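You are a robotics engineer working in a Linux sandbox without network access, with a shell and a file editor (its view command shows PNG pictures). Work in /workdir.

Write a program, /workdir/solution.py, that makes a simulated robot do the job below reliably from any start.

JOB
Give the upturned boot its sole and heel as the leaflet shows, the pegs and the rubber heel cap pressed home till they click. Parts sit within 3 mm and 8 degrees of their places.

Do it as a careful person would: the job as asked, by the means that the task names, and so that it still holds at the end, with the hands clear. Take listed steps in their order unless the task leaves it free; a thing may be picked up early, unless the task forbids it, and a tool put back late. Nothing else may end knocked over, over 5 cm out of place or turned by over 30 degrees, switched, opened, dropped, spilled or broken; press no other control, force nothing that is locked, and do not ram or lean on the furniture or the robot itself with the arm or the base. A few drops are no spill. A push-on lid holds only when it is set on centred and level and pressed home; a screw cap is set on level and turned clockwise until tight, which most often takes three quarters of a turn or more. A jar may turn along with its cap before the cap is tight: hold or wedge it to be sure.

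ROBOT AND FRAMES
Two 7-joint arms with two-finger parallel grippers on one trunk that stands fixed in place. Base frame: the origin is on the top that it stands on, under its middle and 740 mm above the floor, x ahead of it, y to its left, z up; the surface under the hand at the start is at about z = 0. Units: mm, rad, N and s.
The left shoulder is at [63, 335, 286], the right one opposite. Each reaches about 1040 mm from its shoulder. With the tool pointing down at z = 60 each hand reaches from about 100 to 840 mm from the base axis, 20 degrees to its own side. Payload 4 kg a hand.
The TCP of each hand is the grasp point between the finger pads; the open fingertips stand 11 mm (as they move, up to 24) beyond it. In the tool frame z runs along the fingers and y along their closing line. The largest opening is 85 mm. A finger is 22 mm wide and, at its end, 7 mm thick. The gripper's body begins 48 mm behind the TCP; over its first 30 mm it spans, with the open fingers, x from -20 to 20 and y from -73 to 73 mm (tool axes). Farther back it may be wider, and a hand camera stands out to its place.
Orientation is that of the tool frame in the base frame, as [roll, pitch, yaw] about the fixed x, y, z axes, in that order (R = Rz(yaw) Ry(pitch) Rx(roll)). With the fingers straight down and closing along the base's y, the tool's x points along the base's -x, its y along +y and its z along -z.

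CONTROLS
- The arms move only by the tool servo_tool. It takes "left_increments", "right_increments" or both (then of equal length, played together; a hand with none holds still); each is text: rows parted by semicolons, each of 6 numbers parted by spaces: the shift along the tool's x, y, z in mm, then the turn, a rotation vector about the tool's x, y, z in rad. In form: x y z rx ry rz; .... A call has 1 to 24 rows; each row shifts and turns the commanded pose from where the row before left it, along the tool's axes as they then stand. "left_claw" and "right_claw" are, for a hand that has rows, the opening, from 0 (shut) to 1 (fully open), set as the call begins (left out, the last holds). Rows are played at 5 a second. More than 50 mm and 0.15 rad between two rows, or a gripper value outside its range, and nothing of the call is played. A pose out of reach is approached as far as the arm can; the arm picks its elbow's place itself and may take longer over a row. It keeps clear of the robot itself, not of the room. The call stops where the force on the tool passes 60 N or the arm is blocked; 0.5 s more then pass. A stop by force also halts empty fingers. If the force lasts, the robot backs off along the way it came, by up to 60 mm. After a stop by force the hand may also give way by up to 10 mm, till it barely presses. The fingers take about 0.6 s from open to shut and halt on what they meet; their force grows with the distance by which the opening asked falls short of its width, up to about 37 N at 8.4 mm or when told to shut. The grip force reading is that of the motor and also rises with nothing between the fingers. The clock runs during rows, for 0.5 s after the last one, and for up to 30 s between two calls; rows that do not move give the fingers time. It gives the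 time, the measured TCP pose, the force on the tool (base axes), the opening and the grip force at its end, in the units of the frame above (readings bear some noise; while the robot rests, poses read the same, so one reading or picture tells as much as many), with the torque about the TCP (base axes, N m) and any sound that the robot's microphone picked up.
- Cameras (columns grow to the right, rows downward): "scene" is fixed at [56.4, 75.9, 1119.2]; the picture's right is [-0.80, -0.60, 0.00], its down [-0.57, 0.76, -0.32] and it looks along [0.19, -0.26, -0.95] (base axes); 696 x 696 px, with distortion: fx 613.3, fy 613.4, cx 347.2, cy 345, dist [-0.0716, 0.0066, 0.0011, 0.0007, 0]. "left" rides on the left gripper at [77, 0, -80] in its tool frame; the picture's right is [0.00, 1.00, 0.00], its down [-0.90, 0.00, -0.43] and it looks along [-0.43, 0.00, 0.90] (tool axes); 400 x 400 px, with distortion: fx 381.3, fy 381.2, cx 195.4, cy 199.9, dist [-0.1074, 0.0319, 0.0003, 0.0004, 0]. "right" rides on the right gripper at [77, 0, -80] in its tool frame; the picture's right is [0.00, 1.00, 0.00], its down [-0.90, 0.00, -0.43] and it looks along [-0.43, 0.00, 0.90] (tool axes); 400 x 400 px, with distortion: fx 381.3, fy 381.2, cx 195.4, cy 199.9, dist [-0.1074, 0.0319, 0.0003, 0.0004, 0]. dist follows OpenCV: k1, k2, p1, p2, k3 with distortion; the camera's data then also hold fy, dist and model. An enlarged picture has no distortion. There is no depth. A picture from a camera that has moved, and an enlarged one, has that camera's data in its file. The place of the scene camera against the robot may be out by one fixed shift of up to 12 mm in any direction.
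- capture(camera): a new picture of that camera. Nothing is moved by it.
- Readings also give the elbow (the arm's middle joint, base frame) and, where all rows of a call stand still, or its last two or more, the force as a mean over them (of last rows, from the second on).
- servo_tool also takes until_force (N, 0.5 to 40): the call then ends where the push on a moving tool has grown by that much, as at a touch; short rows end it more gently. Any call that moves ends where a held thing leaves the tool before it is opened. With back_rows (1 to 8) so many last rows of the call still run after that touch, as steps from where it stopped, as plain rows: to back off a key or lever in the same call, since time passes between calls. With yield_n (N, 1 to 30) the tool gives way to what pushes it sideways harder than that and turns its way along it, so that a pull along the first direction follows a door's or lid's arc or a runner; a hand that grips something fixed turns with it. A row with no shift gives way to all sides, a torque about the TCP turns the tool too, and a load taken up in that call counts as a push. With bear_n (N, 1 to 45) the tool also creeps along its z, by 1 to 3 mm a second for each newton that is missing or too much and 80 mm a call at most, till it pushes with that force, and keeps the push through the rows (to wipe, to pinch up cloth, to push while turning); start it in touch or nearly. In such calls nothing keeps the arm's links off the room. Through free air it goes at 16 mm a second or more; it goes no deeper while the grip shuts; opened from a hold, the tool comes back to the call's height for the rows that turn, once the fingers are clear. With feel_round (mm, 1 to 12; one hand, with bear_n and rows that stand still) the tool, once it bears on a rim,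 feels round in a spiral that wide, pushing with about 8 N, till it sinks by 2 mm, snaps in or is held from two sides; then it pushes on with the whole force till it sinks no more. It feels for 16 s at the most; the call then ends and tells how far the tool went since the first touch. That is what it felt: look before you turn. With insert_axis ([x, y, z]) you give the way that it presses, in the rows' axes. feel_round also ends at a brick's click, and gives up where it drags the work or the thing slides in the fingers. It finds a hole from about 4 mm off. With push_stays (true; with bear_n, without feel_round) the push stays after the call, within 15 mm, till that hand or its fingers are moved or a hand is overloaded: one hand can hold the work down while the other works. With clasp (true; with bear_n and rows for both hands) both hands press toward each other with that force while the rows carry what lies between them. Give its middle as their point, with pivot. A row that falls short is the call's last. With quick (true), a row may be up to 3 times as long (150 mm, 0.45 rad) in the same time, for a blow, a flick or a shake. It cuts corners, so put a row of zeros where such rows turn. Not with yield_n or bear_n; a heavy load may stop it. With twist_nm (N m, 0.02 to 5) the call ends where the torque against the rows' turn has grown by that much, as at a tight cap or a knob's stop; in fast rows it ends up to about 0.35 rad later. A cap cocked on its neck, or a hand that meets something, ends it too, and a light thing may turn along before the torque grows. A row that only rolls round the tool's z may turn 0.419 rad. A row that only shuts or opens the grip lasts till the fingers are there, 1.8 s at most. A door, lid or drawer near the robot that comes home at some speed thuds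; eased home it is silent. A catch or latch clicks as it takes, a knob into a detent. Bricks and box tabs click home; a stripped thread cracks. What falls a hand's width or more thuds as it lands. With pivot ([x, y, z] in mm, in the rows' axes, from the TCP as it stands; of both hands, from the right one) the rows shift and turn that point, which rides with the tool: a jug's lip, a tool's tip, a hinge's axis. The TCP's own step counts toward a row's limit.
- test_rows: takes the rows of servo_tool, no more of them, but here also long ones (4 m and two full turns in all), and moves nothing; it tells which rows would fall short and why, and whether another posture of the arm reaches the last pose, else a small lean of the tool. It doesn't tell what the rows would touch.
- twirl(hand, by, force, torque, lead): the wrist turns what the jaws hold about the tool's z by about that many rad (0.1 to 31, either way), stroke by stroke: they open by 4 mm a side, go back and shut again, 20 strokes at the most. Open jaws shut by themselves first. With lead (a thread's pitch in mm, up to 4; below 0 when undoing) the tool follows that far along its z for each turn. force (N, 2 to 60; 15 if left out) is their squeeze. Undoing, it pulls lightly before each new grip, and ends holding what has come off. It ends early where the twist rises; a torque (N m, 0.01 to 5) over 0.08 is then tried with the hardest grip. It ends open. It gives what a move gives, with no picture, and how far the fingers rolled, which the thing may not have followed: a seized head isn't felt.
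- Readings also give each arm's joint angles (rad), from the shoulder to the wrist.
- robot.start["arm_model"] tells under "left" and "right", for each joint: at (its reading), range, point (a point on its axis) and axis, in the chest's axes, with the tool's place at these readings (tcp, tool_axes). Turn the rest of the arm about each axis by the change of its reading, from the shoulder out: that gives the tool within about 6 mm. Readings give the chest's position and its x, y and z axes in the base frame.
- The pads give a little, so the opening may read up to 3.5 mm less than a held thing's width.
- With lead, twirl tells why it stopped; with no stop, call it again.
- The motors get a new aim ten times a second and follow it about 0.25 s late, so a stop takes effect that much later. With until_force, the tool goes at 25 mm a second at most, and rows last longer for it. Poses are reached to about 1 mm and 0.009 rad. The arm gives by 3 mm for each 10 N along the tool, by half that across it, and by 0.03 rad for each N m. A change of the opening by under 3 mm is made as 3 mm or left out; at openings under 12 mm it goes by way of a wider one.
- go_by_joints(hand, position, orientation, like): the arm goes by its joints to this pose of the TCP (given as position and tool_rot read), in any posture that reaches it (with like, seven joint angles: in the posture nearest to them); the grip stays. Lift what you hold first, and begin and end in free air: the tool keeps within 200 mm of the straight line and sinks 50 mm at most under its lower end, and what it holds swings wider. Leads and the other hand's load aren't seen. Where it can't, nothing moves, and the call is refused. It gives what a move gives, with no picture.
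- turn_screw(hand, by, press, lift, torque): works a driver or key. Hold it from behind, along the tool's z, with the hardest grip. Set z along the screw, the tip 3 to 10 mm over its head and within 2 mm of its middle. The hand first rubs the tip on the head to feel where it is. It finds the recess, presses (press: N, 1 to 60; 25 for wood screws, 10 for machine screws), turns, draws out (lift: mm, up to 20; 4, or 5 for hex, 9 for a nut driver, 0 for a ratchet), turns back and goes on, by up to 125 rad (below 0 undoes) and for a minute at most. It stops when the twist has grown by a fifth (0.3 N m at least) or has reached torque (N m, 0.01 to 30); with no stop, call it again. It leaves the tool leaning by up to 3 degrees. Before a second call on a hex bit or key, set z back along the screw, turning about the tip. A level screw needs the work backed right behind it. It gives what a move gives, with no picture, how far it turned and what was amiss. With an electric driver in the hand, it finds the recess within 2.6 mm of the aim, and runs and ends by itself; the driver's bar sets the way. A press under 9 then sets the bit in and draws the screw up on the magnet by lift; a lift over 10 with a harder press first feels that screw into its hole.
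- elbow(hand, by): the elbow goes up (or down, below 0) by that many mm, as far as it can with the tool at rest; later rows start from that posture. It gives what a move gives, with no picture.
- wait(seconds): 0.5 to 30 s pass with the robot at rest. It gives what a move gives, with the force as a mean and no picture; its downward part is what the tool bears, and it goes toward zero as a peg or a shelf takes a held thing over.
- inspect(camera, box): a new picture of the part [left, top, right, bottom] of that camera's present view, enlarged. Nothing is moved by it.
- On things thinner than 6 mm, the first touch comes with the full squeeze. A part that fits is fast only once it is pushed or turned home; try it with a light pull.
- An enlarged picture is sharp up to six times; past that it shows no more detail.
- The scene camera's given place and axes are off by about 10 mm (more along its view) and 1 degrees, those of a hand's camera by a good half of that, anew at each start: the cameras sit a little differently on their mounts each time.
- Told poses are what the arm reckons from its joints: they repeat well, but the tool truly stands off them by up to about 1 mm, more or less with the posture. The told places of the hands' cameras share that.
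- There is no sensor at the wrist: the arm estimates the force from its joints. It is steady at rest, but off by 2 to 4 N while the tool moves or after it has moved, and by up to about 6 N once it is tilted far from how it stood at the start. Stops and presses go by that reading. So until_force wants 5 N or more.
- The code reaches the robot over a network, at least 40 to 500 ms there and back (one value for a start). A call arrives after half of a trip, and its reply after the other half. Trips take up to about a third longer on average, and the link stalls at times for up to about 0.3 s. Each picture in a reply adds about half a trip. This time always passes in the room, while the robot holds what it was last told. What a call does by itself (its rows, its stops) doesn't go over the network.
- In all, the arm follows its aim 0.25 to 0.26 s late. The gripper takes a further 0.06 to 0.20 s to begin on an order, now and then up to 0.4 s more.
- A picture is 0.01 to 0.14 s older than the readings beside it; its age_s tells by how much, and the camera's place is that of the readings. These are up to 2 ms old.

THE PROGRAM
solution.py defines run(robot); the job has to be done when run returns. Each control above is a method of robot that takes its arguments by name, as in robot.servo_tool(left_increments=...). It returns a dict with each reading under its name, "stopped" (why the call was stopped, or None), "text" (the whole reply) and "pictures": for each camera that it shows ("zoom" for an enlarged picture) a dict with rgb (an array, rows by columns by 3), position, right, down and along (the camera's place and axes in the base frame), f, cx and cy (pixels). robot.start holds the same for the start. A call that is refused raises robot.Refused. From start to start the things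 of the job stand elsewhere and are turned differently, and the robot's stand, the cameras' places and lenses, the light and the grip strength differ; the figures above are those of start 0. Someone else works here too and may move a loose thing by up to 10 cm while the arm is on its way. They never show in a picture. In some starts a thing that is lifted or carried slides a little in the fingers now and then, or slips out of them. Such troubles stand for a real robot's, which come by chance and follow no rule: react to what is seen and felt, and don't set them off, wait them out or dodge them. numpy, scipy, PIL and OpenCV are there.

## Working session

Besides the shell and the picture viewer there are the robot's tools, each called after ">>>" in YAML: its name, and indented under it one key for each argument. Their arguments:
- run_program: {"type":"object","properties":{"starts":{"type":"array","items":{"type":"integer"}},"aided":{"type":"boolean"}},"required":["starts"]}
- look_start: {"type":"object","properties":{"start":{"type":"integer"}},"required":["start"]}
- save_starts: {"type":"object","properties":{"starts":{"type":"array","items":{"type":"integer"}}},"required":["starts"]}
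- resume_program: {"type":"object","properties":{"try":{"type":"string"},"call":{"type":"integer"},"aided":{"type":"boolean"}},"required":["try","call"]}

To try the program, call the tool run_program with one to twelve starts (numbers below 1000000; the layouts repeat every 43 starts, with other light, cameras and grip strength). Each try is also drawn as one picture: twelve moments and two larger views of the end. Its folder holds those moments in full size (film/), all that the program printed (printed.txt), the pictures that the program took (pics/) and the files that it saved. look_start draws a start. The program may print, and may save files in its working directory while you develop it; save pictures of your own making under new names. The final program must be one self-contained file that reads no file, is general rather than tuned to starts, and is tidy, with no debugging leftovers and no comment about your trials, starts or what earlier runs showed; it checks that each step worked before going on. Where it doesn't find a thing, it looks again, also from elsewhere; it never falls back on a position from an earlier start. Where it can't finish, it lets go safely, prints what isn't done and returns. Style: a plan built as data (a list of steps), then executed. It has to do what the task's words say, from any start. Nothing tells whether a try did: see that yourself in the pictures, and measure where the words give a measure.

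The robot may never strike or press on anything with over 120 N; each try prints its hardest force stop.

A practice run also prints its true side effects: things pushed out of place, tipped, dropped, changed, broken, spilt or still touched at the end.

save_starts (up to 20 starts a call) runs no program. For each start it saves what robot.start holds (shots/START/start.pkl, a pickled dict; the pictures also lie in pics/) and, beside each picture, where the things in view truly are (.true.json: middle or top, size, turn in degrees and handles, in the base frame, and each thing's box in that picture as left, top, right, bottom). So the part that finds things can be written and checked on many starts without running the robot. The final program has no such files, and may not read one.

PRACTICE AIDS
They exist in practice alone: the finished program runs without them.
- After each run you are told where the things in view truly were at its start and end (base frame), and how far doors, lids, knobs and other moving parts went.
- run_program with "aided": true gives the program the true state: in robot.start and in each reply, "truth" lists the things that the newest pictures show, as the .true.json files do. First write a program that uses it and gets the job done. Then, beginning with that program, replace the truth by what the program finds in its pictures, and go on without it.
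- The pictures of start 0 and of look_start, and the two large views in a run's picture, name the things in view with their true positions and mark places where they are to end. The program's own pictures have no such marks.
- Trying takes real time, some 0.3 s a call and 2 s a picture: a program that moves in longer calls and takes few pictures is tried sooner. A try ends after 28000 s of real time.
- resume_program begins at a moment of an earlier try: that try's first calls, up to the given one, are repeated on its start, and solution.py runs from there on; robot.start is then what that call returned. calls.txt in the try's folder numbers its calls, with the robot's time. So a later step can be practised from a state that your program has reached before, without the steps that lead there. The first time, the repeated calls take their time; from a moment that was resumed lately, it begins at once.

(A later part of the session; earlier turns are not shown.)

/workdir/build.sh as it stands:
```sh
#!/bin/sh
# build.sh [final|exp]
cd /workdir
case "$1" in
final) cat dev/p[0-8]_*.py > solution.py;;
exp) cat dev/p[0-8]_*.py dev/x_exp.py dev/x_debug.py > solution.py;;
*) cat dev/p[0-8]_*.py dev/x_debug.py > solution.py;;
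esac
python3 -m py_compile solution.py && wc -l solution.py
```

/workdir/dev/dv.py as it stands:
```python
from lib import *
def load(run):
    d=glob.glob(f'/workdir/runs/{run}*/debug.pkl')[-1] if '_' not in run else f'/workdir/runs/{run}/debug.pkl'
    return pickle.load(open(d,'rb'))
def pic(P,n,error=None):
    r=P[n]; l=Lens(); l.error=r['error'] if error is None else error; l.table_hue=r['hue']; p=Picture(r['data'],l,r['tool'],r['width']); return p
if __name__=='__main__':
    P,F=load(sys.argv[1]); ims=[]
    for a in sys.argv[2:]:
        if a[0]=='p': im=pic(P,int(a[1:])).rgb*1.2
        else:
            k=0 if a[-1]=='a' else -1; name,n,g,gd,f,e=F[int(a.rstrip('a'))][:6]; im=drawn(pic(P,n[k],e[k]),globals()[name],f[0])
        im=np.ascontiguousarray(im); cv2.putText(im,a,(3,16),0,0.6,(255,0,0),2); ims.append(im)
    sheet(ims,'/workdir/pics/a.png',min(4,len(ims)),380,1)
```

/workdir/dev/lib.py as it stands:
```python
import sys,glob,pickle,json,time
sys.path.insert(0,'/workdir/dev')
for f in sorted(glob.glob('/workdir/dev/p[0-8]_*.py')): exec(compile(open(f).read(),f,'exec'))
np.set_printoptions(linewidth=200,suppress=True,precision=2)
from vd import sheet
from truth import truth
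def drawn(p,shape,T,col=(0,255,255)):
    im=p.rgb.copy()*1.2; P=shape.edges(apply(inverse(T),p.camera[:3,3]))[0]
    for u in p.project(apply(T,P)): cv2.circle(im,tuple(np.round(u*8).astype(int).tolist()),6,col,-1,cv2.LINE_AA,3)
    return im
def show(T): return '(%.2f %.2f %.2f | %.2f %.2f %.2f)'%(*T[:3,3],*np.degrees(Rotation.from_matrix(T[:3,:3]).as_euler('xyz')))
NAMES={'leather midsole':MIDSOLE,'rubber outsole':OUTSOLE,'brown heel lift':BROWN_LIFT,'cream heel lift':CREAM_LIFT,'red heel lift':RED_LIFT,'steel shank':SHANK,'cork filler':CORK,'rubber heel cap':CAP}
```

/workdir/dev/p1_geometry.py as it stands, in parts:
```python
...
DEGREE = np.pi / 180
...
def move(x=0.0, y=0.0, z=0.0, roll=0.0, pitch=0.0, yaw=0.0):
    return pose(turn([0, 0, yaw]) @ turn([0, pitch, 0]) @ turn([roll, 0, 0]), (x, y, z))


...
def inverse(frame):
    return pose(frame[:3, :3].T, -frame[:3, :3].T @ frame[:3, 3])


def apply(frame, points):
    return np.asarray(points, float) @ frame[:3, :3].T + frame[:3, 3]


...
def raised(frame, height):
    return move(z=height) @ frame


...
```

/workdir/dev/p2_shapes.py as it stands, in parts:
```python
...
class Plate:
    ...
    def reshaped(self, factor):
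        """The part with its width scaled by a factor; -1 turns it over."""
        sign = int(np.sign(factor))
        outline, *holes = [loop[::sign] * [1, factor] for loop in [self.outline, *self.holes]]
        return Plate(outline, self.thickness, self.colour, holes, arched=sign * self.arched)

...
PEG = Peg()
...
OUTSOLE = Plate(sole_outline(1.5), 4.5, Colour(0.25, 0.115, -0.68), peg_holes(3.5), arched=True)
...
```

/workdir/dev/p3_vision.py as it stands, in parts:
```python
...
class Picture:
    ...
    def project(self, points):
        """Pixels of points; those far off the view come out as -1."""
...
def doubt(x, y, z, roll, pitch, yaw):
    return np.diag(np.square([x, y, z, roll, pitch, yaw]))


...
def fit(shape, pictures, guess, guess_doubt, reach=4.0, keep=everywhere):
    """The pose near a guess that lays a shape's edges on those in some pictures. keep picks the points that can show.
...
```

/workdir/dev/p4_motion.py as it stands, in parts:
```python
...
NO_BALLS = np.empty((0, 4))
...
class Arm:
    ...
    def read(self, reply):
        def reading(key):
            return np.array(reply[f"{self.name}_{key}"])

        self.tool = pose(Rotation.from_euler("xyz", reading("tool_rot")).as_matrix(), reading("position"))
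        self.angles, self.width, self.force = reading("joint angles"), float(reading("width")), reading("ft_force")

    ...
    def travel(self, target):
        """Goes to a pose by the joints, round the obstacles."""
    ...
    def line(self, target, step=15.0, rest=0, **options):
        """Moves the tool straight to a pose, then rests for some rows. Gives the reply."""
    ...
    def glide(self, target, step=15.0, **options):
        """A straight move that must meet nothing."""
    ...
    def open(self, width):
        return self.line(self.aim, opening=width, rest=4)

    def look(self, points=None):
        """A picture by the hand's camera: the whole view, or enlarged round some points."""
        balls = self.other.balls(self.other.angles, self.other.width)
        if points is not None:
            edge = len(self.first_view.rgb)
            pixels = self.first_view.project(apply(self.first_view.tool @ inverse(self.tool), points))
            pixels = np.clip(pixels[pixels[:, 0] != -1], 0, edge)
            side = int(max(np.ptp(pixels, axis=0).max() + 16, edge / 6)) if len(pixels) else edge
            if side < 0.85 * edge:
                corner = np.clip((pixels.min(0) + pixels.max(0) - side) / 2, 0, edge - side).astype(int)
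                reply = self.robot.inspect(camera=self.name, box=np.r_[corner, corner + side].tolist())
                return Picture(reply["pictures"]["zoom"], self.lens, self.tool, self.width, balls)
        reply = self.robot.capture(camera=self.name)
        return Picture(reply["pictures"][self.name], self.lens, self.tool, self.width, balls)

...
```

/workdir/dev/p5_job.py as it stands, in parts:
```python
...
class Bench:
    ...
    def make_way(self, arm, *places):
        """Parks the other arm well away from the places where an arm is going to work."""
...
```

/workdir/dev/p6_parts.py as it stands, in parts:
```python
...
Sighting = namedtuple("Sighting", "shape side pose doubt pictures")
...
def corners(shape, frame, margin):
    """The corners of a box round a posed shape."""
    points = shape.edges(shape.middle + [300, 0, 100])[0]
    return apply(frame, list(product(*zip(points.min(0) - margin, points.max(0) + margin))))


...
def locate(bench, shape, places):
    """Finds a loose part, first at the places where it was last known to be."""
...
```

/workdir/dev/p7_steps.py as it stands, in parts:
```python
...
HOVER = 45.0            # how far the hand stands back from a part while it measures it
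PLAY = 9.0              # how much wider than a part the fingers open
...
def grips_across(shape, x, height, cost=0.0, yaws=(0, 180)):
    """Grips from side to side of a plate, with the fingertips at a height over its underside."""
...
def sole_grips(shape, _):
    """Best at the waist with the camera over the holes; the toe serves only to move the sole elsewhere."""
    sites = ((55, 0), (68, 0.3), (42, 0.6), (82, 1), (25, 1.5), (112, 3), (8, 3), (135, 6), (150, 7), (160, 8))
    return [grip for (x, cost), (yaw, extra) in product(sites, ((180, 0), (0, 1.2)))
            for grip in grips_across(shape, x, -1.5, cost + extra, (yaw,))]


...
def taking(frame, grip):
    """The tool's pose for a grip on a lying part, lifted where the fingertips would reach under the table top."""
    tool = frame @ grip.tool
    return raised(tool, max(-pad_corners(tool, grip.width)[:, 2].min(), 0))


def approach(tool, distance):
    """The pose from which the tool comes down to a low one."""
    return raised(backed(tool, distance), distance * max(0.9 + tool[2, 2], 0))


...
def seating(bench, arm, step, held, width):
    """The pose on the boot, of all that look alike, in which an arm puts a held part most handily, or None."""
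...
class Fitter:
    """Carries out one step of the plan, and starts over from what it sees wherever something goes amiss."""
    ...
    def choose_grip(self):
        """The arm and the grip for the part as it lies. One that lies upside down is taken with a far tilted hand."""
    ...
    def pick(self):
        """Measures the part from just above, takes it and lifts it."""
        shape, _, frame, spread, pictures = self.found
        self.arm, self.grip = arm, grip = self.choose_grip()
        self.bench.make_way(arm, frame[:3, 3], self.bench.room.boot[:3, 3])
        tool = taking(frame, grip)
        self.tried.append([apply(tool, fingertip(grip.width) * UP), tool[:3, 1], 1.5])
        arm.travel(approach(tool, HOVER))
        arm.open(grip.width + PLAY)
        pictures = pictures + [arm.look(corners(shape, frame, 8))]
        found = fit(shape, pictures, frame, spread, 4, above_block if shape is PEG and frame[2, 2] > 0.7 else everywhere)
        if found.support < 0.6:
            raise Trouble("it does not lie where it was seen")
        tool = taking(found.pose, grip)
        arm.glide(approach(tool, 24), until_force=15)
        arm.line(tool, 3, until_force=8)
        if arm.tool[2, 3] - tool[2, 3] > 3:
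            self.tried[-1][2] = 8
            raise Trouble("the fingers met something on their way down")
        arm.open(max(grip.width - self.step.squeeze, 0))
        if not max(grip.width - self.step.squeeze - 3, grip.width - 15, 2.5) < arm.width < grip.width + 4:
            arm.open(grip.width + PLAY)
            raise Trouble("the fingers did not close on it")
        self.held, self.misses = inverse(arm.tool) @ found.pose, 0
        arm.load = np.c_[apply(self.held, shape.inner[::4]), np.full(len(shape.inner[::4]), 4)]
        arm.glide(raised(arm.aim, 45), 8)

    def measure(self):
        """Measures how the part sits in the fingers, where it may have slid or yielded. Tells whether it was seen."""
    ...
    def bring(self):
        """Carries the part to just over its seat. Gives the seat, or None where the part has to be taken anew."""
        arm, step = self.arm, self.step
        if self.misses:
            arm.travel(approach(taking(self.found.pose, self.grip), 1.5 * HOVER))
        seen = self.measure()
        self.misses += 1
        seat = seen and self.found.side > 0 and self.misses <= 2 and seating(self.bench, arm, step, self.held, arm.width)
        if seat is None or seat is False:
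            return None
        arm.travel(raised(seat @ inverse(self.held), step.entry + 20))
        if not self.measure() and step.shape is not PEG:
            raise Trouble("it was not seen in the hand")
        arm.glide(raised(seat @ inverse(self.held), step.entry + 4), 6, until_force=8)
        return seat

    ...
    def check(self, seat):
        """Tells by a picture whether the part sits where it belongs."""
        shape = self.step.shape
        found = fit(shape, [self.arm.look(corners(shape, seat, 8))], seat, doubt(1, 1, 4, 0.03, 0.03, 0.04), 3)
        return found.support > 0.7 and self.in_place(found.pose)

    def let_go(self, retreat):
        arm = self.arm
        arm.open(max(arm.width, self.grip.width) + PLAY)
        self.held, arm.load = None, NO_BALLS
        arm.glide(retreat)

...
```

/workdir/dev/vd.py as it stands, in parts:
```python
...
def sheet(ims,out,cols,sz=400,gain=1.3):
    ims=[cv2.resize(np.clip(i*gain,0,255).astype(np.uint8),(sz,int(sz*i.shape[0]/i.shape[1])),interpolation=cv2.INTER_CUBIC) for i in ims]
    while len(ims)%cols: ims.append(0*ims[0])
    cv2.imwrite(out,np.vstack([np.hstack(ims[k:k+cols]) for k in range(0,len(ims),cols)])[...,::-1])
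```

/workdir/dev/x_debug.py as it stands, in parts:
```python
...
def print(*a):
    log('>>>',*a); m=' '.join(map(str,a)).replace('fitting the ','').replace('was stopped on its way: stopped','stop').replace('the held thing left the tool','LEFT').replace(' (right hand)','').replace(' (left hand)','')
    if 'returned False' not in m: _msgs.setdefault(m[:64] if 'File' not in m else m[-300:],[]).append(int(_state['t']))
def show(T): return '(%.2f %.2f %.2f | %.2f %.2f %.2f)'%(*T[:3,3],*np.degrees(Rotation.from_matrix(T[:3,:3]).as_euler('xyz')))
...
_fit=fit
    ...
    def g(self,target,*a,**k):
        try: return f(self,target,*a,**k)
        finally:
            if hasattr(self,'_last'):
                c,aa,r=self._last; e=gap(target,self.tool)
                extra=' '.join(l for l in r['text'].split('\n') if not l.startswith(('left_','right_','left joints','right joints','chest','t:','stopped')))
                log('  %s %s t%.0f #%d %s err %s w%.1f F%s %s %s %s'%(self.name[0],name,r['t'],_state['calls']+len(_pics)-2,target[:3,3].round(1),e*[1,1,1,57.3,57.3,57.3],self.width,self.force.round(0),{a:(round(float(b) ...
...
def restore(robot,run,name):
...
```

```bash
cd /workdir && python3 - <<'E'
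def sub(f,a,b):
    s=open(f).read(); assert s.count(a)==1,(f,a,s.count(a)); open(f,'w').write(s.replace(a,b))
sub('dev/p7_steps.py','sites = ((55, 0), (68, 0.3), (42, 0.6), (82, 1), (25, 1.5), (112, 3), (8, 3), (135, 6), (150, 7), (160, 8))','sites = ((14, 0), (24, 0.5), (5, 1.5), (42, 3), (60, 4), (82, 4), (112, 4), (135, 6), (150, 7), (160, 8))')
sub('dev/p7_steps.py','''        seat = seen and self.found.side > 0 and self.misses <= 2 and seating(self.bench, arm, step, self.held, arm.width)
        if seat is None or seat is False:
            return None
''','''        fit_to_go = (seen or step.shape is PEG) and self.found.side > 0 and self.misses <= 2
        seat = seating(self.bench, arm, step, self.held, arm.width) if fit_to_go else None
        if seat is None:
            return None
''')
sub('dev/p7_steps.py','max(grip.width - self.step.squeeze - 3, grip.width - 15, 2.5) < arm.width','max(grip.width - self.step.squeeze - 3, 0.4 * grip.width, 2.5) < arm.width')
E
cat > dev/x_exp.py <<'E'
def rel(f,seat,tag):
    ok=f.measure(); T=inverse(seat)@f.arm.tool@f.held
    r=f.arm._last[2]
    _bi.print('%s ok%d front %s rear %s rpy %s w%.1f gf%.1f F%s'%(tag,ok,(apply(T,(22,0,0))-(22,0,f.step.entry)).round(1),(T[:3,3]-(0,0,f.step.entry)).round(1),np.degrees(Rotation.from_matrix(T[:3,:3]).as_euler('xyz')).round(1),f.arm.width,r[f.arm.name+'_grip_force'],f.arm.force.round(0)))
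    return T
def take(b,step):
    f=Fitter(b,step); f.found=locate(b,step.shape,[]); f.pick(); return f
def experiment(robot):
    t=robot.start['t']; run,name=EXP
    b,plan=restore(robot,run,name); step=plan[0]
    if 'mid' in name:
        f=take(b,step); seat=f.bring(); a=f.arm; rel(f,seat,'brought')
        for d in ((0,0),(1,0),(0,1),(-1.4,0),(0,-1.4),(1.3,1.3)):
            s=seat@move(*d); a.glide(raised(s@inverse(f.held),step.entry+5),5)
            r=a.line(raised(s@inverse(f.held),step.entry-7),1.5,until_force=10); rel(f,seat,'%s stop%d'%(d,bool(r['stopped'])))
            a.glide(raised(a.aim,12),3); f.measure()
    else:
        step=step._replace(squeeze=22)
        f=take(b,step); rel(f,f.found.pose,'lifted'); seat=f.bring(); a=f.arm; rel(f,seat,'brought')
        a.glide(raised(seat@inverse(f.held),step.entry+1.5),3); rel(f,seat,'low')
        for sq in (12,7,3.5):
            a.open(f.grip.width-sq); T=rel(f,seat,'squeeze %s'%sq)
        miss=apply(T,(22,0,0))-(22,0,step.entry)
        a.line(move(*seat[:3,:3]@(-miss*[1,1,0]))@a.aim,rest=2); rel(f,seat,'centred')
        for k in range(3):
            a.line(raised(a.aim,-4),1.5,until_force=7); rel(f,seat,'down')
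        a.line(raised(a.aim,-8),1.5,until_force=7); rel(f,seat,'down')
        f.let_go(raised(a.aim,HOVER)); _bi.print('check',f.check(seat))
EXP=('025_start11','rubber outsole')
E
./build.sh exp; grep STEP runs/024_start17/log.txt | tr '\n' ';'; sed -n 192,196p runs/025_start11/calls.txt
```

```text
1774 solution.py
STEP peg 1 call 46;STEP peg 2 call 64;STEP peg 3 call 83;STEP steel shank call 174;STEP cork filler call 195;STEP leather midsole call 215;STEP rubber outsole call 248;STEP brown heel lift call 273;STEP cream heel lift call 295;STEP red heel lift call 317;STEP rubber heel cap call 339;192 440.9 s servo_tool
193 442.1 s servo_tool
194 442.3 s capture
195 445.0 s go_by_joints
196 447.0 s go_by_joints
```

>>> resume_program:
  try: "025_start11"
  call: 194

```text
start 11: the program ran to its end; ended at 511 s after 43 calls; force stops 0; side effects: none; picture: runs/030_start11/film.png
truly, at the start (base frame, mm): leather midsole middle [295.0, 413.0, 15.0], turned -80.0 degrees; rubber outsole middle [315.0, 176.0, 18.0], turned 94.0 degrees; brown heel lift middle [403.0, -287.0, 19.0], turned -88.0 degrees; cream heel lift middle [395.0, -118.0, 19.0], turned -88.0 degrees; red heel lift middle [399.0, -203.0, 19.0], turned -88.0 degrees; steel shank middle [296.0, -123.0, 19.0], turned -88.0 degrees; cork filler middle [299.0, -208.0, 19.0], turned -88.0 degrees; rubber heel cap middle [303.0, -293.0, 21.0], turned -88.0 degrees; leaflet middle [567.0, 85.0, 133.0], turned -90.0 degrees; heel board middle [344.0, -206.0, 9.0], turned -88.0 degrees
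truly, at the end (base frame, mm): leather midsole middle [268.0, 46.0, 150.0], turned -90.0 degrees; rubber outsole middle [272.0, 47.0, 155.0], turned -87.0 degrees; brown heel lift middle [403.0, -287.0, 19.0], turned -88.0 degrees; cream heel lift middle [395.0, -118.0, 19.0], turned -88.0 degrees; red heel lift middle [399.0, -203.0, 19.0], turned -88.0 degrees; beech peg middle [255.0, 104.0, 152.0], turned -135.0 degrees; beech peg middle [279.0, 104.0, 152.0], turned -78.0 degrees; beech peg middle [267.0, 126.0, 152.0], turned 121.0 degrees; rubber heel cap middle [303.0, -293.0, 21.0], turned -88.0 degrees; leaflet middle [567.0, 85.0, 133.0], turned -90.0 degrees; heel board middle [344.0, -206.0, 9.0], turned -88.0 degrees; peg block middle [86.0, -163.0, 8.0], turned -117.0 degrees; sole board middle [246.0, 342.0, 14.0], turned -80.0 degrees
lifted ok1 front [-3.2  6.8 20.3] rear [-3.2  6.4 20.2] rpy [-1.3 -0.4  1. ] w41.8 gf5.5 F[ 0.  1. -1.]
brought ok1 front [0.3 0.5 3.7] rear [0.3 0.5 3.5] rpy [ 0.2 -0.4 -0.1] w41.8 gf5.5 F[-1. -0. -1.]
low ok1 front [-0.4  0.2  2.1] rear [-0.4  0.2  2.1] rpy [-0.1  0.  -0.1] w41.8 gf5.5 F[-0.  0. -1.]
squeeze 12 ok1 front [-6.4  0.5 10.8] rear [-5.9  0.3 15.1] rpy [ 0.7 11.2  0.5] w49.0 gf0.1 F[-0.  0. -0.]
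squeeze 7 ok1 front [-7.9 -0.4  8.2] rear [-7.5 -1.8 12.1] rpy [ 5.  10.1  3.5] w54.0 gf0.0 F[-1. -0. -0.]
squeeze 3.5 ok1 front [-4.9 -1.5  1. ] rear [-4.6 -3.3  3.8] rpy [8.2 7.4 4.6] w58.0 gf0.1 F[-1. -0. -0.]
centred ok1 front [-2.2 -0.2  0.8] rear [-1.9 -1.7  3.9] rpy [8. 8. 4.] w58.0 gf0.0 F[-1. -0. -1.]
down ok1 front [-2.7  0.7 -1.3] rear [-2.4 -0.4  2.2] rpy [6.7 9.  3. ] w58.0 gf0.1 F[-1. -0. -1.]
down ok1 front [-11.9   2.2 -12.9] rear [-11.9   1.8 -12.4] rpy [1.1 1.1 0.9] w58.0 gf0.1 F[ 0. -1.  0.]
down ok1 front [ -4.9   1.9 -16.3] rear [ -4.8   1.  -15.7] rpy [1.4 1.4 2.4] w58.0 gf0.0 F[ 1.  1. -1.]
down ok1 front [ -1.6   1.3 -16.2] rear [ -1.6   0.4 -15.5] rpy [0.8 1.9 2.5] w58.0 gf0.4 F[-2.  0.  3.]
check False
```

```bash
cd /workdir && grep -v "^   fit" runs/030_start11/log.txt | cut -c1-150 | head -14; grep -o "fit[0-9]* [A-Za-z]* p\[[0-9]*\]" runs/030_start11/log.txt | tail -22 | tr '\n' ' '; cd dev; python3 - <<'E'
from dv import *
P,F=load('030_start11'); n=len(P)
ims=[np.ascontiguousarray(pic(P,i).rgb*1.3) for i in (n-10,n-9,n-8,n-7,n-5,n-4,n-3,n-1)]
sheet(ims,'/workdir/pics/a.png',4,380,1)
E
```

```text
STEP rubber outsole call 13
  l travel t449 #15 [313.7 157.3 189.7] err [ 0.09 -0.4   0.45 -0.19 -0.18 -0.05] w71.3 F[-1. -0. -2.]   
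  l line t451 #16 [313.7 157.3 189.7] err [ 0.05 -0.3   0.55 -0.19 -0.18 -0.05] w85.3 F[-1. -0. -2.] {'opening': 85.0}  
  grip left (78.81 -0.53 24.38 | 180.00 9.77 180.00) pitch 0 cost 4.0 side 1 cpu 0.2
  l travel t466 #20 [327.7 174.4  77. ] err [-0.07  0.28  0.16  0.17 -0.1   0.08] w85.3 F[-0.  0. -1.]   
  l line t468 #21 [327.7 174.4  77. ] err [-0.09  0.22 -0.05  0.17 -0.1   0.08] w70.6 F[-0.  0. -0.] {'opening': 70.0}  
  l line t470 #23 [322.5 175.9  57.2] err [ 0.39  0.21  0.08 -0.06 -0.11 -0.02] w70.6 F[ 0.  1. -0.] {'until_force': 15.0}  
  l line t472 #24 [318.8 177.9  33.6] err [-0.26 -0.28 -0.06 -0.06 -0.11 -0.02] w70.6 F[ 0.  2. -2.] {'until_force': 8.0}  
  l line t474 #25 [318.8 177.9  33.6] err [ 0.18 -0.63 -0.97 -0.06 -0.11 -0.02] w41.8 F[0. 0. 2.] {'opening': 39.0}  
  l line t476 #26 [318.8 177.9  78.6] err [-0.22  0.09 -0.52 -0.06 -0.11 -0.02] w41.8 F[ 0.  1. -1.]   
  l travel t490 #30 [267.5  48.  216.3] err [ 0.25 -0.33 -0.42 -0.12 -0.09  0.19] w41.8 F[-1.  1. -3.]   
  l line t491 #32 [267.5  46.9 200.6] err [-0.13  0.23 -0.23 -0.1  -0.41  0.21] w41.8 F[-1. -0. -1.] {'until_force': 8.0}  
  l line t492 #34 [267.4  46.9 198.2] err [-0.02  0.29 -0.42 -0.   -0.01  0.14] w41.8 F[-0.  0. -1.]   
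  l line t494 #36 [267.4  46.9 198.2] err [-0.02  0.19 -0.41 -0.   -0.01  0.14] w49.0 F[-0.  0. -0.] {'opening': 49.0}  
fit16 None p[18] fit17 None p[19] fit18 None p[20] fit19 None p[21] fit20 None p[21] fit21 None p[21] fit22 None p[22] fit23 None p[23] fit24 None p[23] fit25 None p[24] fit26 None p[25] fit27 None p[25] fit28 None p[25] fit29 None p[26] fit30 None p[26] fit31 None p[26] fit32 None p[27] fit33 None p[27] fit34 None p[28] fit35 None p[28] fit36 None p[28] fit37 OUTSOLE p[29] 
```

View /workdir/pics/a.png

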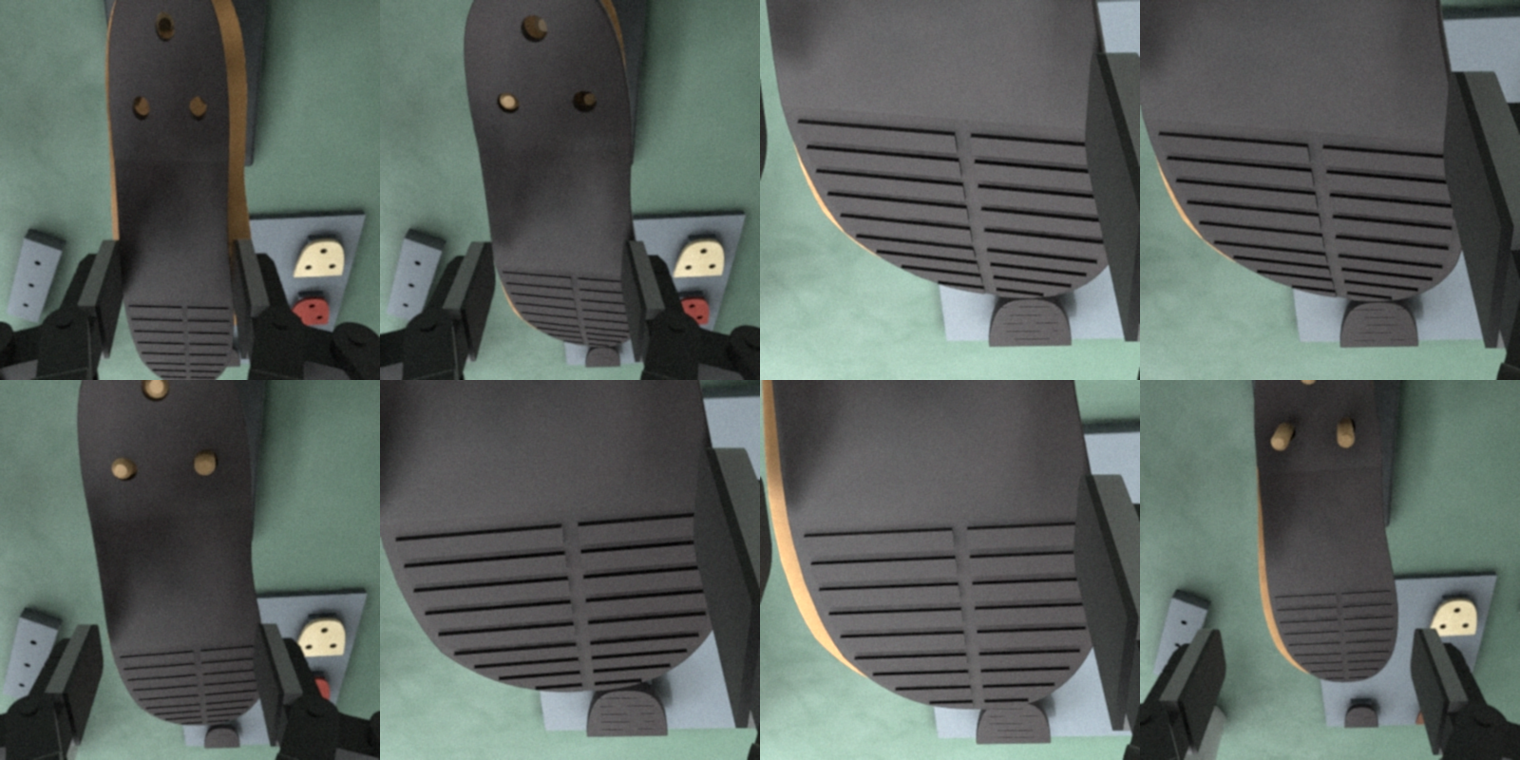

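```bash
cd /workdir && cat > dev/ed.py <<'E'
def sub(f,a,b):
    import glob
    f=glob.glob(f'/workdir/dev/{f}*.py')[0]
    s=open(f).read(); assert s.count(a)==1,(f,a,s.count(a)); open(f,'w').write(s.replace(a,b))
E
cd dev; python3 - <<'E'
from ed import *
sub('p4','''        if points is not None:
            edge = len(self.first_view.rgb)
            pixels = self.first_view.project(apply(self.first_view.tool @ inverse(self.tool), points))
            pixels = np.clip(pixels[pixels[:, 0] != -1], 0, edge)
            side = int(max(np.ptp(pixels, axis=0).max() + 16, edge / 6)) if len(pixels) else edge
''','''        if points is not None:
            edge, local = len(self.first_view.rgb), apply(inverse(self.tool @ self.mount), points)
            pixels = np.clip(local[:, :2] / np.maximum(local[:, 2:], 1) * self.first_view.focal + self.first_view.centre, 0, edge)
            side = int(max(np.ptp(pixels, axis=0).max() + 16, edge / 6))
''')
s=open('x_exp.py').read()
s=s[:s.index("        step=step._replace(squeeze=22)")]+'''        step=step._replace(squeeze=3.5,grips=lambda shape,_: grips_across(shape,82,-2.5,0,(180,))+grips_across(shape,82,-2.5,1,(0,)))
        f=take(b,step); _bi.print('width',f.grip.width); rel(f,f.found.pose,'lifted'); seat=f.bring(); a=f.arm; rel(f,seat,'brought')
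        a.glide(raised(seat@inverse(f.held),step.entry+1.5),3); T=rel(f,seat,'low')
        for k in range(3):
            a.line(raised(a.aim,-3),1.5,until_force=7); rel(f,seat,'down')
        a.line(raised(a.aim,-8),1.5,until_force=7); rel(f,seat,'down')
        f.let_go(raised(a.aim,HOVER)); _bi.print('check',f.check(seat))
EXP=('025_start11','rubber outsole')
'''
open('x_exp.py','w').write(s)
E
cd ..; ./build.sh exp
```

```text
1769 solution.py
```

>>> resume_program:
  try: "025_start11"
  call: 194

```text
start 11: the program ran to its end; ended at 477 s after 18 calls; force stops 0; side effects: none; picture: runs/031_start11/film.png
truly, at the start (base frame, mm): leather midsole middle [295.0, 413.0, 15.0], turned -80.0 degrees; rubber outsole middle [315.0, 176.0, 18.0], turned 94.0 degrees; brown heel lift middle [403.0, -287.0, 19.0], turned -88.0 degrees; cream heel lift middle [395.0, -118.0, 19.0], turned -88.0 degrees; red heel lift middle [399.0, -203.0, 19.0], turned -88.0 degrees; steel shank middle [296.0, -123.0, 19.0], turned -88.0 degrees; cork filler middle [299.0, -208.0, 19.0], turned -88.0 degrees; rubber heel cap middle [303.0, -293.0, 21.0], turned -88.0 degrees; leaflet middle [567.0, 85.0, 133.0], turned -90.0 degrees; heel board middle [344.0, -206.0, 9.0], turned -88.0 degrees
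truly, at the end (base frame, mm): leather midsole middle [269.0, 46.0, 150.0], turned -90.0 degrees; rubber outsole middle [315.0, 181.0, 18.0], turned 92.0 degrees; brown heel lift middle [403.0, -287.0, 19.0], turned -88.0 degrees; cream heel lift middle [395.0, -118.0, 19.0], turned -88.0 degrees; red heel lift middle [399.0, -203.0, 19.0], turned -88.0 degrees; beech peg middle [279.0, 104.0, 152.0], turned -78.0 degrees; beech peg middle [267.0, 126.0, 152.0], turned 121.0 degrees; rubber heel cap middle [303.0, -293.0, 21.0], turned -88.0 degrees; sole board middle [246.0, 342.0, 14.0], turned -80.0 degrees; leaflet middle [567.0, 85.0, 133.0], turned -90.0 degrees; heel board middle [344.0, -206.0, 9.0], turned -88.0 degrees; peg block middle [86.0, -163.0, 8.0], turned -117.0 degrees
width 60.96599189415612
lifted ok0 front [-3.4  6.9 21.8] rear [-3.4  6.9 21.8] rpy [-1.5  0.  -0.1] w57.2 gf0.2 F[-1.  1. -1.]
y", line 1653, in rel
    ok=f.measure(); T=inverse(seat)@f.arm.tool@f.held
                      ~~~~~~~^^^^^^
  File "solution.py", line 57, in inverse
    return pose(frame[:3, :3].T, -frame[:3, :3].T @ frame[:3, 3])
                ~~~~~^^^^^^^^
TypeError: 'NoneType' object is not subscriptable
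 @475
```

```bash
cd /workdir/dev; python3 - <<'E'
s=open('x_exp.py').read()
s=s[:s.index("        step=step._replace(squeeze=3.5")]+'''        step=step._replace(squeeze=3.5,grips=lambda shape,_: grips_across(shape,82,-6,0,(180,))+grips_across(shape,82,-6,1,(0,)))
        f=Fitter(b,step); f.found=locate(b,step.shape,[]); a,g=f.arm,f.grip=f.choose_grip(); tool=taking(f.found.pose,g); _bi.print(show(f.found.pose),g.width)
        b.make_way(a,tool[:3,3]); a.travel(approach(tool,HOVER)); a.open(g.width+PLAY); a.line(tool,3,until_force=8); f.held=inverse(a.tool)@f.found.pose
        def st(tag):
            r=a._last[2]; p=a.look(); best=None
            for k in np.arange(0.6,1.06,0.03):
                q=_fit(OUTSOLE.reshaped(k),[p],f.found.pose,doubt(4,4,8,0.1,0.1,0.05),5)
                if best is None or q.misfit<best[0]: best=(q.misfit,k,q.pose)
            _bi.print(tag,'w%.1f gf%.1f'%(a.width,r[a.name+'_grip_force']),'seen width %.1f'%(best[1]*g.width),show(inverse(f.found.pose)@best[2]))
        for sq in (-2,1,4,7,10,13):
            a.open(g.width-sq); st('close %d'%sq)
        a.glide(raised(a.aim,8),3); st('lift')
        for sq in (10,7,4,1):
            a.open(g.width-sq); st('open %d'%sq)
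EXP=('025_start11','rubber outsole')
'''
open('x_exp.py','w').write(s)
E
cd ..; ./build.sh exp
```

```text
1776 solution.py
```

>>> resume_program:
  try: "025_start11"
  call: 194

```text
start 11: the program ran to its end; ended at 501 s after 33 calls; force stops 0; side effects: outsole is still touched; picture: runs/032_start11/film.png
truly, at the start (base frame, mm): leather midsole middle [295.0, 413.0, 15.0], turned -80.0 degrees; rubber outsole middle [315.0, 176.0, 18.0], turned 94.0 degrees; brown heel lift middle [403.0, -287.0, 19.0], turned -88.0 degrees; cream heel lift middle [395.0, -118.0, 19.0], turned -88.0 degrees; red heel lift middle [399.0, -203.0, 19.0], turned -88.0 degrees; steel shank middle [296.0, -123.0, 19.0], turned -88.0 degrees; cork filler middle [299.0, -208.0, 19.0], turned -88.0 degrees; rubber heel cap middle [303.0, -293.0, 21.0], turned -88.0 degrees; leaflet middle [567.0, 85.0, 133.0], turned -90.0 degrees; heel board middle [344.0, -206.0, 9.0], turned -88.0 degrees
truly, at the end (base frame, mm): leather midsole middle [269.0, 46.0, 150.0], turned -90.0 degrees; rubber outsole middle [314.0, 176.0, 18.0], turned 94.0 degrees; brown heel lift middle [403.0, -287.0, 19.0], turned -88.0 degrees; cream heel lift middle [395.0, -118.0, 19.0], turned -88.0 degrees; red heel lift middle [399.0, -203.0, 19.0], turned -88.0 degrees; beech peg middle [279.0, 104.0, 152.0], turned -78.0 degrees; beech peg middle [267.0, 126.0, 152.0], turned 121.0 degrees; rubber heel cap middle [303.0, -293.0, 21.0], turned -88.0 degrees; sole board middle [246.0, 342.0, 14.0], turned -80.0 degrees; leaflet middle [567.0, 85.0, 133.0], turned -90.0 degrees; heel board middle [344.0, -206.0, 9.0], turned -88.0 degrees; peg block middle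 [86.0, -163.0, 8.0], turned -117.0 degrees
(319.98 96.80 15.10 | 9.91 4.14 93.79) 60.96599189415612
close -2 w63.4 gf0.1 seen width 60.4 (0.36 -0.10 1.49 | -1.85 0.28 -0.12)
close 1 w60.5 gf0.8 seen width 60.4 (0.43 -0.27 1.15 | -1.39 0.56 -0.03)
close 4 w56.9 gf1.0 seen width 56.7 (0.40 -0.59 1.25 | 0.14 0.54 0.32)
close 7 w54.4 gf0.9 seen width 54.9 (0.29 -0.78 0.39 | 1.01 0.68 0.29)
close 10 w51.5 gf1.8 seen width 51.2 (-0.14 -1.28 1.55 | -0.59 0.47 0.79)
close 13 w48.2 gf1.8 seen width 47.6 (-0.25 -1.42 2.45 | 0.15 0.74 0.95)
lift w48.2 gf2.1 seen width 49.4 (-0.73 -0.33 7.82 | 3.31 0.59 0.83)
open 10 w51.5 gf1.6 seen width 51.2 (0.26 -0.05 1.47 | -0.49 0.25 0.60)
open 7 w54.7 gf0.7 seen width 54.9 (0.36 0.06 1.00 | -0.07 0.49 0.53)
open 4 w58.0 gf0.8 seen width 58.5 (0.49 0.12 0.27 | 0.04 0.34 0.38)
open 1 w60.8 gf0.1 seen width 60.4 (0.28 0.25 1.80 | -1.96 0.50 0.31)
```

```bash
cd /workdir/dev; python3 - <<'E'
s=open('x_exp.py').read()
s=s[:s.index("        step=step._replace(squeeze=3.5")]+'''        step=step._replace(squeeze=20,grips=lambda shape,_: grips_across(shape,82,-2.5,0,(180,))+grips_across(shape,82,-2.5,1,(0,)))
        f=take(b,step); seat=f.bring(); a=f.arm
        for pitch,dx,dy in TRIALS:
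            T=seat@move(22+dx,dy,step.entry+0.8,pitch=pitch*DEGREE)@move(-22)
            a.glide(T@inverse(f.held),3); rel(f,seat,'low %s'%((pitch,dx,dy),))
            a.open(85); f.held=None; a.load=NO_BALLS; a.glide(raised(a.aim,HOVER))
            p=a.look(corners(OUTSOLE,seat,20)); fs=[fit(OUTSOLE,[p],g,doubt(2,2,5,0.08,0.08,0.05),5) for g in (seat,seat@move(22,0,step.entry,pitch=0.14)@move(-22))]
            q=max(fs,key=lambda q:q.support); T=inverse(seat)@q.pose
            _bi.print('  after: sup %.2f front %s rear %s rpy %s'%(q.support,(apply(T,(22,0,0))-(22,0,0)).round(1),T[:3,3].round(1),np.degrees(Rotation.from_matrix(T[:3,:3]).as_euler('xyz')).round(1)))
            if T[2,3]<step.entry-3: break
            f.found=Sighting(OUTSOLE,1,q.pose,doubt(2,2,2,.03,.03,.03),[p]); f.tried=[]; f.pick(); seat=f.bring(); a=f.arm
EXP=('025_start11','rubber outsole')
TRIALS=[(0,0,3),(0,-2,0),(0,1.2,0),(0,0,0),(7,0,0)]
'''
open('x_exp.py','w').write(s)
E
cd ..; ./build.sh exp
```

```text
1774 solution.py
```

>>> resume_program:
  try: "025_start11"
  call: 194

```text
start 11: the program ran to its end; ended at 496 s after 25 calls; force stops 0; side effects: none; picture: runs/033_start11/film.png
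truly, at the start (base frame, mm): leather midsole middle [295.0, 413.0, 15.0], turned -80.0 degrees; rubber outsole middle [315.0, 176.0, 18.0], turned 94.0 degrees; brown heel lift middle [403.0, -287.0, 19.0], turned -88.0 degrees; cream heel lift middle [395.0, -118.0, 19.0], turned -88.0 degrees; red heel lift middle [399.0, -203.0, 19.0], turned -88.0 degrees; steel shank middle [296.0, -123.0, 19.0], turned -88.0 degrees; cork filler middle [299.0, -208.0, 19.0], turned -88.0 degrees; rubber heel cap middle [303.0, -293.0, 21.0], turned -88.0 degrees; leaflet middle [567.0, 85.0, 133.0], turned -90.0 degrees; heel board middle [344.0, -206.0, 9.0], turned -88.0 degrees
truly, at the end (base frame, mm): leather midsole middle [269.0, 46.0, 150.0], turned -90.0 degrees; rubber outsole middle [270.0, 47.0, 154.0], turned -88.0 degrees; brown heel lift middle [403.0, -287.0, 19.0], turned -88.0 degrees; cream heel lift middle [395.0, -118.0, 19.0], turned -88.0 degrees; red heel lift middle [399.0, -203.0, 19.0], turned -88.0 degrees; beech peg middle [255.0, 104.0, 152.0], turned -135.0 degrees; beech peg middle [279.0, 104.0, 152.0], turned -78.0 degrees; beech peg middle [267.0, 126.0, 152.0], turned 121.0 degrees; rubber heel cap middle [303.0, -293.0, 21.0], turned -88.0 degrees; leaflet middle [567.0, 85.0, 133.0], turned -90.0 degrees; heel board middle [344.0, -206.0, 9.0], turned -88.0 degrees; peg block middle [86.0, -163.0, 8.0], turned -117.0 degrees; sole board middle [246.0, 342.0, 14.0], turned -80.0 degrees
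low (0, 0, 3) ok1 front [-0.3  3.1  0.4] rear [-0.3  3.1  0.3] rpy [-0.2 -0.2 -0. ] w43.2 gf4.1 F[-1. -0. -1.]
  after: sup 0.81 front [ 0.5 -0.1 -3.1] rear [ 0.6 -1.  -3.4] rpy [-0.4 -0.8  2.3]
```

```bash
cd /workdir/dev; python3 - <<'E'
s=open('x_exp.py').read()
s=s[:s.index("TRIALS=")]+'''TRIALS={'a':[(0,-2,0),(0,1.5,0),(0,0,0)],'b':[(0,2,0),(0,-1.2,0),(0,0,0)]}[open('/workdir/dev/which').read().strip()]
'''
open('x_exp.py','w').write(s)
E
cd ..; ./build.sh exp; echo a > dev/which
```

```text
1774 solution.py
```

>>> resume_program:
  try: "025_start11"
  call: 194

```text
start 11: the program ran to its end; ended at 515 s after 41 calls; force stops 0; side effects: none; picture: runs/034_start11/film.png
truly, at the start (base frame, mm): leather midsole middle [295.0, 413.0, 15.0], turned -80.0 degrees; rubber outsole middle [315.0, 176.0, 18.0], turned 94.0 degrees; brown heel lift middle [403.0, -287.0, 19.0], turned -88.0 degrees; cream heel lift middle [395.0, -118.0, 19.0], turned -88.0 degrees; red heel lift middle [399.0, -203.0, 19.0], turned -88.0 degrees; steel shank middle [296.0, -123.0, 19.0], turned -88.0 degrees; cork filler middle [299.0, -208.0, 19.0], turned -88.0 degrees; rubber heel cap middle [303.0, -293.0, 21.0], turned -88.0 degrees; leaflet middle [567.0, 85.0, 133.0], turned -90.0 degrees; heel board middle [344.0, -206.0, 9.0], turned -88.0 degrees
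truly, at the end (base frame, mm): leather midsole middle [268.0, 47.0, 150.0], turned -90.0 degrees; rubber outsole middle [268.0, 47.0, 154.0], turned -90.0 degrees; brown heel lift middle [403.0, -287.0, 19.0], turned -88.0 degrees; cream heel lift middle [395.0, -118.0, 19.0], turned -88.0 degrees; red heel lift middle [399.0, -203.0, 19.0], turned -88.0 degrees; beech peg middle [255.0, 104.0, 152.0], turned -135.0 degrees; beech peg middle [279.0, 104.0, 152.0], turned -78.0 degrees; beech peg middle [267.0, 126.0, 152.0], turned 121.0 degrees; rubber heel cap middle [303.0, -293.0, 21.0], turned -88.0 degrees; leaflet middle [567.0, 85.0, 133.0], turned -90.0 degrees; heel board middle [344.0, -206.0, 9.0], turned -88.0 degrees; peg block middle [86.0, -163.0, 8.0], turned -117.0 degrees; sole board middle [246.0, 342.0, 14.0], turned -80.0 degrees
low (0, -2, 0) ok1 front [-2.2  0.6  0.4] rear [-2.2  0.6  0.3] rpy [ 0.  -0.3 -0.1] w43.2 gf4.6 F[-1.  1.  0.]
  after: sup 0.96 front [-2.5  1.8 21.1] rear [-2.2  1.3 24.3] rpy [0.4 8.3 1.4]
low (0, 1.5, 0) ok1 front [ 1.3 -0.5  0.8] rear [ 1.3 -0.5  0.8] rpy [ 0.2 -0.   0.1] w43.2 gf4.8 F[-1.  1. -1.]
  after: sup 0.81 front [1.8 0.  0. ] rear [ 1.8 -0.1  0.4] rpy [-0.1  1.   0.2]
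```

```bash
cd /workdir; echo b > dev/which
```

```text
(no output)
```

>>> resume_program:
  try: "025_start11"
  call: 194

```text
start 11: the program ran to its end; ended at 516 s after 41 calls; force stops 0; side effects: none; picture: runs/035_start11/film.png
truly, at the start (base frame, mm): leather midsole middle [295.0, 413.0, 15.0], turned -80.0 degrees; rubber outsole middle [315.0, 176.0, 18.0], turned 94.0 degrees; brown heel lift middle [403.0, -287.0, 19.0], turned -88.0 degrees; cream heel lift middle [395.0, -118.0, 19.0], turned -88.0 degrees; red heel lift middle [399.0, -203.0, 19.0], turned -88.0 degrees; steel shank middle [296.0, -123.0, 19.0], turned -88.0 degrees; cork filler middle [299.0, -208.0, 19.0], turned -88.0 degrees; rubber heel cap middle [303.0, -293.0, 21.0], turned -88.0 degrees; leaflet middle [567.0, 85.0, 133.0], turned -90.0 degrees; heel board middle [344.0, -206.0, 9.0], turned -88.0 degrees
truly, at the end (base frame, mm): leather midsole middle [268.0, 46.0, 150.0], turned -90.0 degrees; rubber outsole middle [268.0, 47.0, 154.0], turned -90.0 degrees; brown heel lift middle [403.0, -287.0, 19.0], turned -88.0 degrees; cream heel lift middle [395.0, -118.0, 19.0], turned -88.0 degrees; red heel lift middle [399.0, -203.0, 19.0], turned -88.0 degrees; beech peg middle [256.0, 104.0, 152.0], turned -135.0 degrees; beech peg middle [279.0, 104.0, 152.0], turned -78.0 degrees; beech peg middle [267.0, 126.0, 152.0], turned 121.0 degrees; rubber heel cap middle [303.0, -293.0, 21.0], turned -88.0 degrees; leaflet middle [567.0, 85.0, 133.0], turned -90.0 degrees; heel board middle [344.0, -206.0, 9.0], turned -88.0 degrees; peg block middle [86.0, -163.0, 8.0], turned -117.0 degrees; sole board middle [246.0, 342.0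, 14.0], turned -80.0 degrees
low (0, 2, 0) ok1 front [ 1.5 -0.5  1.1] rear [ 1.5 -0.5  1.1] rpy [-0.1 -0.1 -0.1] w43.2 gf4.1 F[-0.  1. -1.]
  after: sup 0.91 front [ 1.9  0.5 20. ] rear [ 2.1  0.6 23.2] rpy [ 1.2  8.2 -0.4]
low (0, -1.2, 0) ok1 front [-0.7  0.1  0.8] rear [-0.7  0.1  0.7] rpy [-0.1 -0.2  0. ] w43.2 gf4.7 F[-1. -1. -2.]
  after: sup 0.82 front [ 1.6 -0.3  0.3] rear [ 1.6 -0.6  0.7] rpy [-0.3  1.1  0.8]
```

```bash
cd /workdir/dev; python3 dv.py 035_start11 $(grep -o "fit[0-9]* OUTSOLE" ../runs/035_start11/log.txt | tail -2 | grep -o "[0-9]*") p$(grep -o "OUTSOLE p\[[0-9]*" ../runs/035_start11/log.txt | tail -1 | grep -o "[0-9]*$"); python3 - <<'E'
s=open('x_exp.py').read()
s=s.replace("if 'mid' in name:","if WHICH=='a':").replace('OUTSOLE','step.shape')
s=s[:s.index("EXP=(")]+'''EXP=('024_start17','leather midsole'); WHICH=open('/workdir/dev/which').read().strip()
TRIALS={'a':[],'b':[(0,0,2),(0,1,-1),(0,0,-1),(0,0,0)],'c':[(0,-2,0),(0,-1,1),(0,0,1),(0,0,0)]}[WHICH]
'''
open('x_exp.py','w').write(s)
E
cd ..; ./build.sh exp; echo a > dev/which
```

```text
1774 solution.py
```

>>> resume_program:
  try: "024_start17"
  call: 215

```text
start 17: the program ran to its end; ended at 521 s after 49 calls; force stops 0; side effects: midsole is still touched; picture: runs/036_start17/film.png
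truly, at the start (base frame, mm): leather midsole middle [174.0, 90.0, 5.0], turned -56.0 degrees; rubber outsole middle [292.0, 308.0, 12.0], turned 52.0 degrees; brown heel lift middle [465.0, -338.0, 19.0], turned -93.0 degrees; cream heel lift middle [473.0, -169.0, 19.0], turned -93.0 degrees; red heel lift middle [469.0, -254.0, 19.0], turned -93.0 degrees; steel shank middle [373.0, -165.0, 19.0], turned -93.0 degrees; cork filler middle [369.0, -250.0, 19.0], turned -93.0 degrees; beech peg middle [240.0, -117.0, 21.0], turned -87.0 degrees; beech peg middle [242.0, -157.0, 21.0], turned -87.0 degrees; beech peg middle [244.0, -197.0, 21.0], turned -87.0 degrees; rubber heel cap middle [365.0, -335.0, 21.0], turned -93.0 degrees; leaflet middle [641.0, 67.0, 133.0], turned -90.0 degrees; spindle middle [396.0, -806.0, 24.0], turned -90.0 degrees
truly, at the end (base frame, mm): leather midsole middle [319.0, 46.0, 188.0], turned -90.0 degrees; rubber outsole middle [292.0, 308.0, 12.0], turned 52.0 degrees; brown heel lift middle [465.0, -338.0, 19.0], turned -93.0 degrees; cream heel lift middle [473.0, -169.0, 19.0], turned -93.0 degrees; red heel lift middle [469.0, -254.0, 19.0], turned -93.0 degrees; steel shank middle [318.0, 60.0, 145.0], turned -91.0 degrees; cork filler middle [320.0, 8.0, 150.0], turned -91.0 degrees; beech peg middle [317.0, 126.0, 152.0], turned -14.0 degrees; rubber heel cap middle [365.0, -335.0, 21.0], turned -93.0 degrees; sole board middle [411.0, 305.0, 14.0], turned -85.0 degrees; leaflet middle [641.0, 67.0, 133.0], turned -90.0 degrees; peg block middle [241.0, -156.0, 8.0], turned -87.0 degrees; heel board middle [414.0, -252.0, 9.0], turned -93.0 degrees
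brought ok1 front [ 0.1 -0.2  3.6] rear [ 0.1 -0.2  3.5] rpy [-0.2 -0.1  0.1] w50.8 gf44.0 F[-2. -1. -1.]
(0, 0) stop1 ok1 front [-0.9  1.  -1.2] rear [-0.9  0.9 -1.3] rpy [-0.2 -0.3  0.2] w50.8 gf43.9 F[-2. -2.  0.]
(1, 0) stop0 ok1 front [ 0.7  0.3 -7.4] rear [ 0.7  0.2 -7.6] rpy [-0.1 -0.4  0.2] w50.8 gf44.1 F[-1. -1. -1.]
(0, 1) stop0 ok1 front [ 0.   0.9 -7.1] rear [ 0.   0.8 -7.2] rpy [-0.1 -0.4  0.2] w50.8 gf43.8 F[-1. -1. -1.]
(-1.4, 0) stop1 ok1 front [-1.9  0.4 -0.8] rear [-1.9  0.4 -0.9] rpy [-0.1 -0.2  0.2] w50.8 gf43.7 F[-1. -0.  0.]
(0, -1.4) stop0 ok1 front [ 0.5 -1.4 -6.6] rear [ 0.5 -1.5 -6.7] rpy [-0.1 -0.4  0.2] w50.8 gf43.8 F[-1.  1. -1.]
(1.3, 1.3) stop1 ok1 front [ 0.6  1.5 -1. ] rear [ 0.6  1.4 -1. ] rpy [-0.1  0.1  0.2] w50.8 gf43.8 F[-0.  0. -0.]
```

```bash
cd /workdir; echo b > dev/which
```

```text
(no output)
```

>>> resume_program:
  try: "024_start17"
  call: 215

```text
start 17: the program ran to its end; ended at 517 s after 42 calls; force stops 0; side effects: none; picture: runs/037_start17/film.png
truly, at the start (base frame, mm): leather midsole middle [174.0, 90.0, 5.0], turned -56.0 degrees; rubber outsole middle [292.0, 308.0, 12.0], turned 52.0 degrees; brown heel lift middle [465.0, -338.0, 19.0], turned -93.0 degrees; cream heel lift middle [473.0, -169.0, 19.0], turned -93.0 degrees; red heel lift middle [469.0, -254.0, 19.0], turned -93.0 degrees; steel shank middle [373.0, -165.0, 19.0], turned -93.0 degrees; cork filler middle [369.0, -250.0, 19.0], turned -93.0 degrees; beech peg middle [240.0, -117.0, 21.0], turned -87.0 degrees; beech peg middle [242.0, -157.0, 21.0], turned -87.0 degrees; beech peg middle [244.0, -197.0, 21.0], turned -87.0 degrees; rubber heel cap middle [365.0, -335.0, 21.0], turned -93.0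 degrees; leaflet middle [641.0, 67.0, 133.0], turned -90.0 degrees; spindle middle [396.0, -806.0, 24.0], turned -90.0 degrees
truly, at the end (base frame, mm): leather midsole middle [329.0, 45.0, 163.0], turned -81.0 degrees; rubber outsole middle [292.0, 308.0, 12.0], turned 52.0 degrees; brown heel lift middle [465.0, -338.0, 19.0], turned -93.0 degrees; cream heel lift middle [473.0, -169.0, 19.0], turned -93.0 degrees; red heel lift middle [469.0, -254.0, 19.0], turned -93.0 degrees; cork filler middle [320.0, 8.0, 150.0], turned -91.0 degrees; beech peg middle [305.0, 103.0, 152.0], turned -45.0 degrees; beech peg middle [329.0, 104.0, 152.0], turned -90.0 degrees; beech peg middle [317.0, 126.0, 152.0], turned -13.0 degrees; peg block middle [241.0, -156.0, 8.0], turned -87.0 degrees; leaflet middle [641.0, 67.0, 133.0], turned -90.0 degrees; sole board middle [411.0, 305.0, 14.0], turned -85.0 degrees; heel board middle [414.0, -252.0, 9.0], turned -93.0 degrees
low (0, 0, 2) ok1 front [-0.2  2.7  0.9] rear [-0.2  2.7  0.9] rpy [0.3 0.  0. ] w60.0 gf44.0 F[-2. -0. -1.]
  after: sup 1.00 front [ 0.2  2.9 25.2] rear [ 0.6  3.1 29. ] rpy [-0.6  9.9 -0.5]
low (0, 1, -1) ok1 front [ 1.1 -1.   0.9] rear [ 1.1 -1.   1. ] rpy [-0.2  0.1 -0.2] w61.5 gf43.8 F[-0. -0. -1.]
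  after: sup 0.44 front [-0.4  0.8 24.1] rear [-0.  -0.5 27.7] rpy [3.9 9.3 3.2]
.03),[p]); f.tried=[]; f.pick(); seat=f.bring(); a=f.arm
                                                                                    ~~~~~~^^
  File "solution.py", line 1409, in pick
    raise Trouble("it does not lie where it was seen")
<run_path>.Trouble: it does not lie where it was seen
 @516
```

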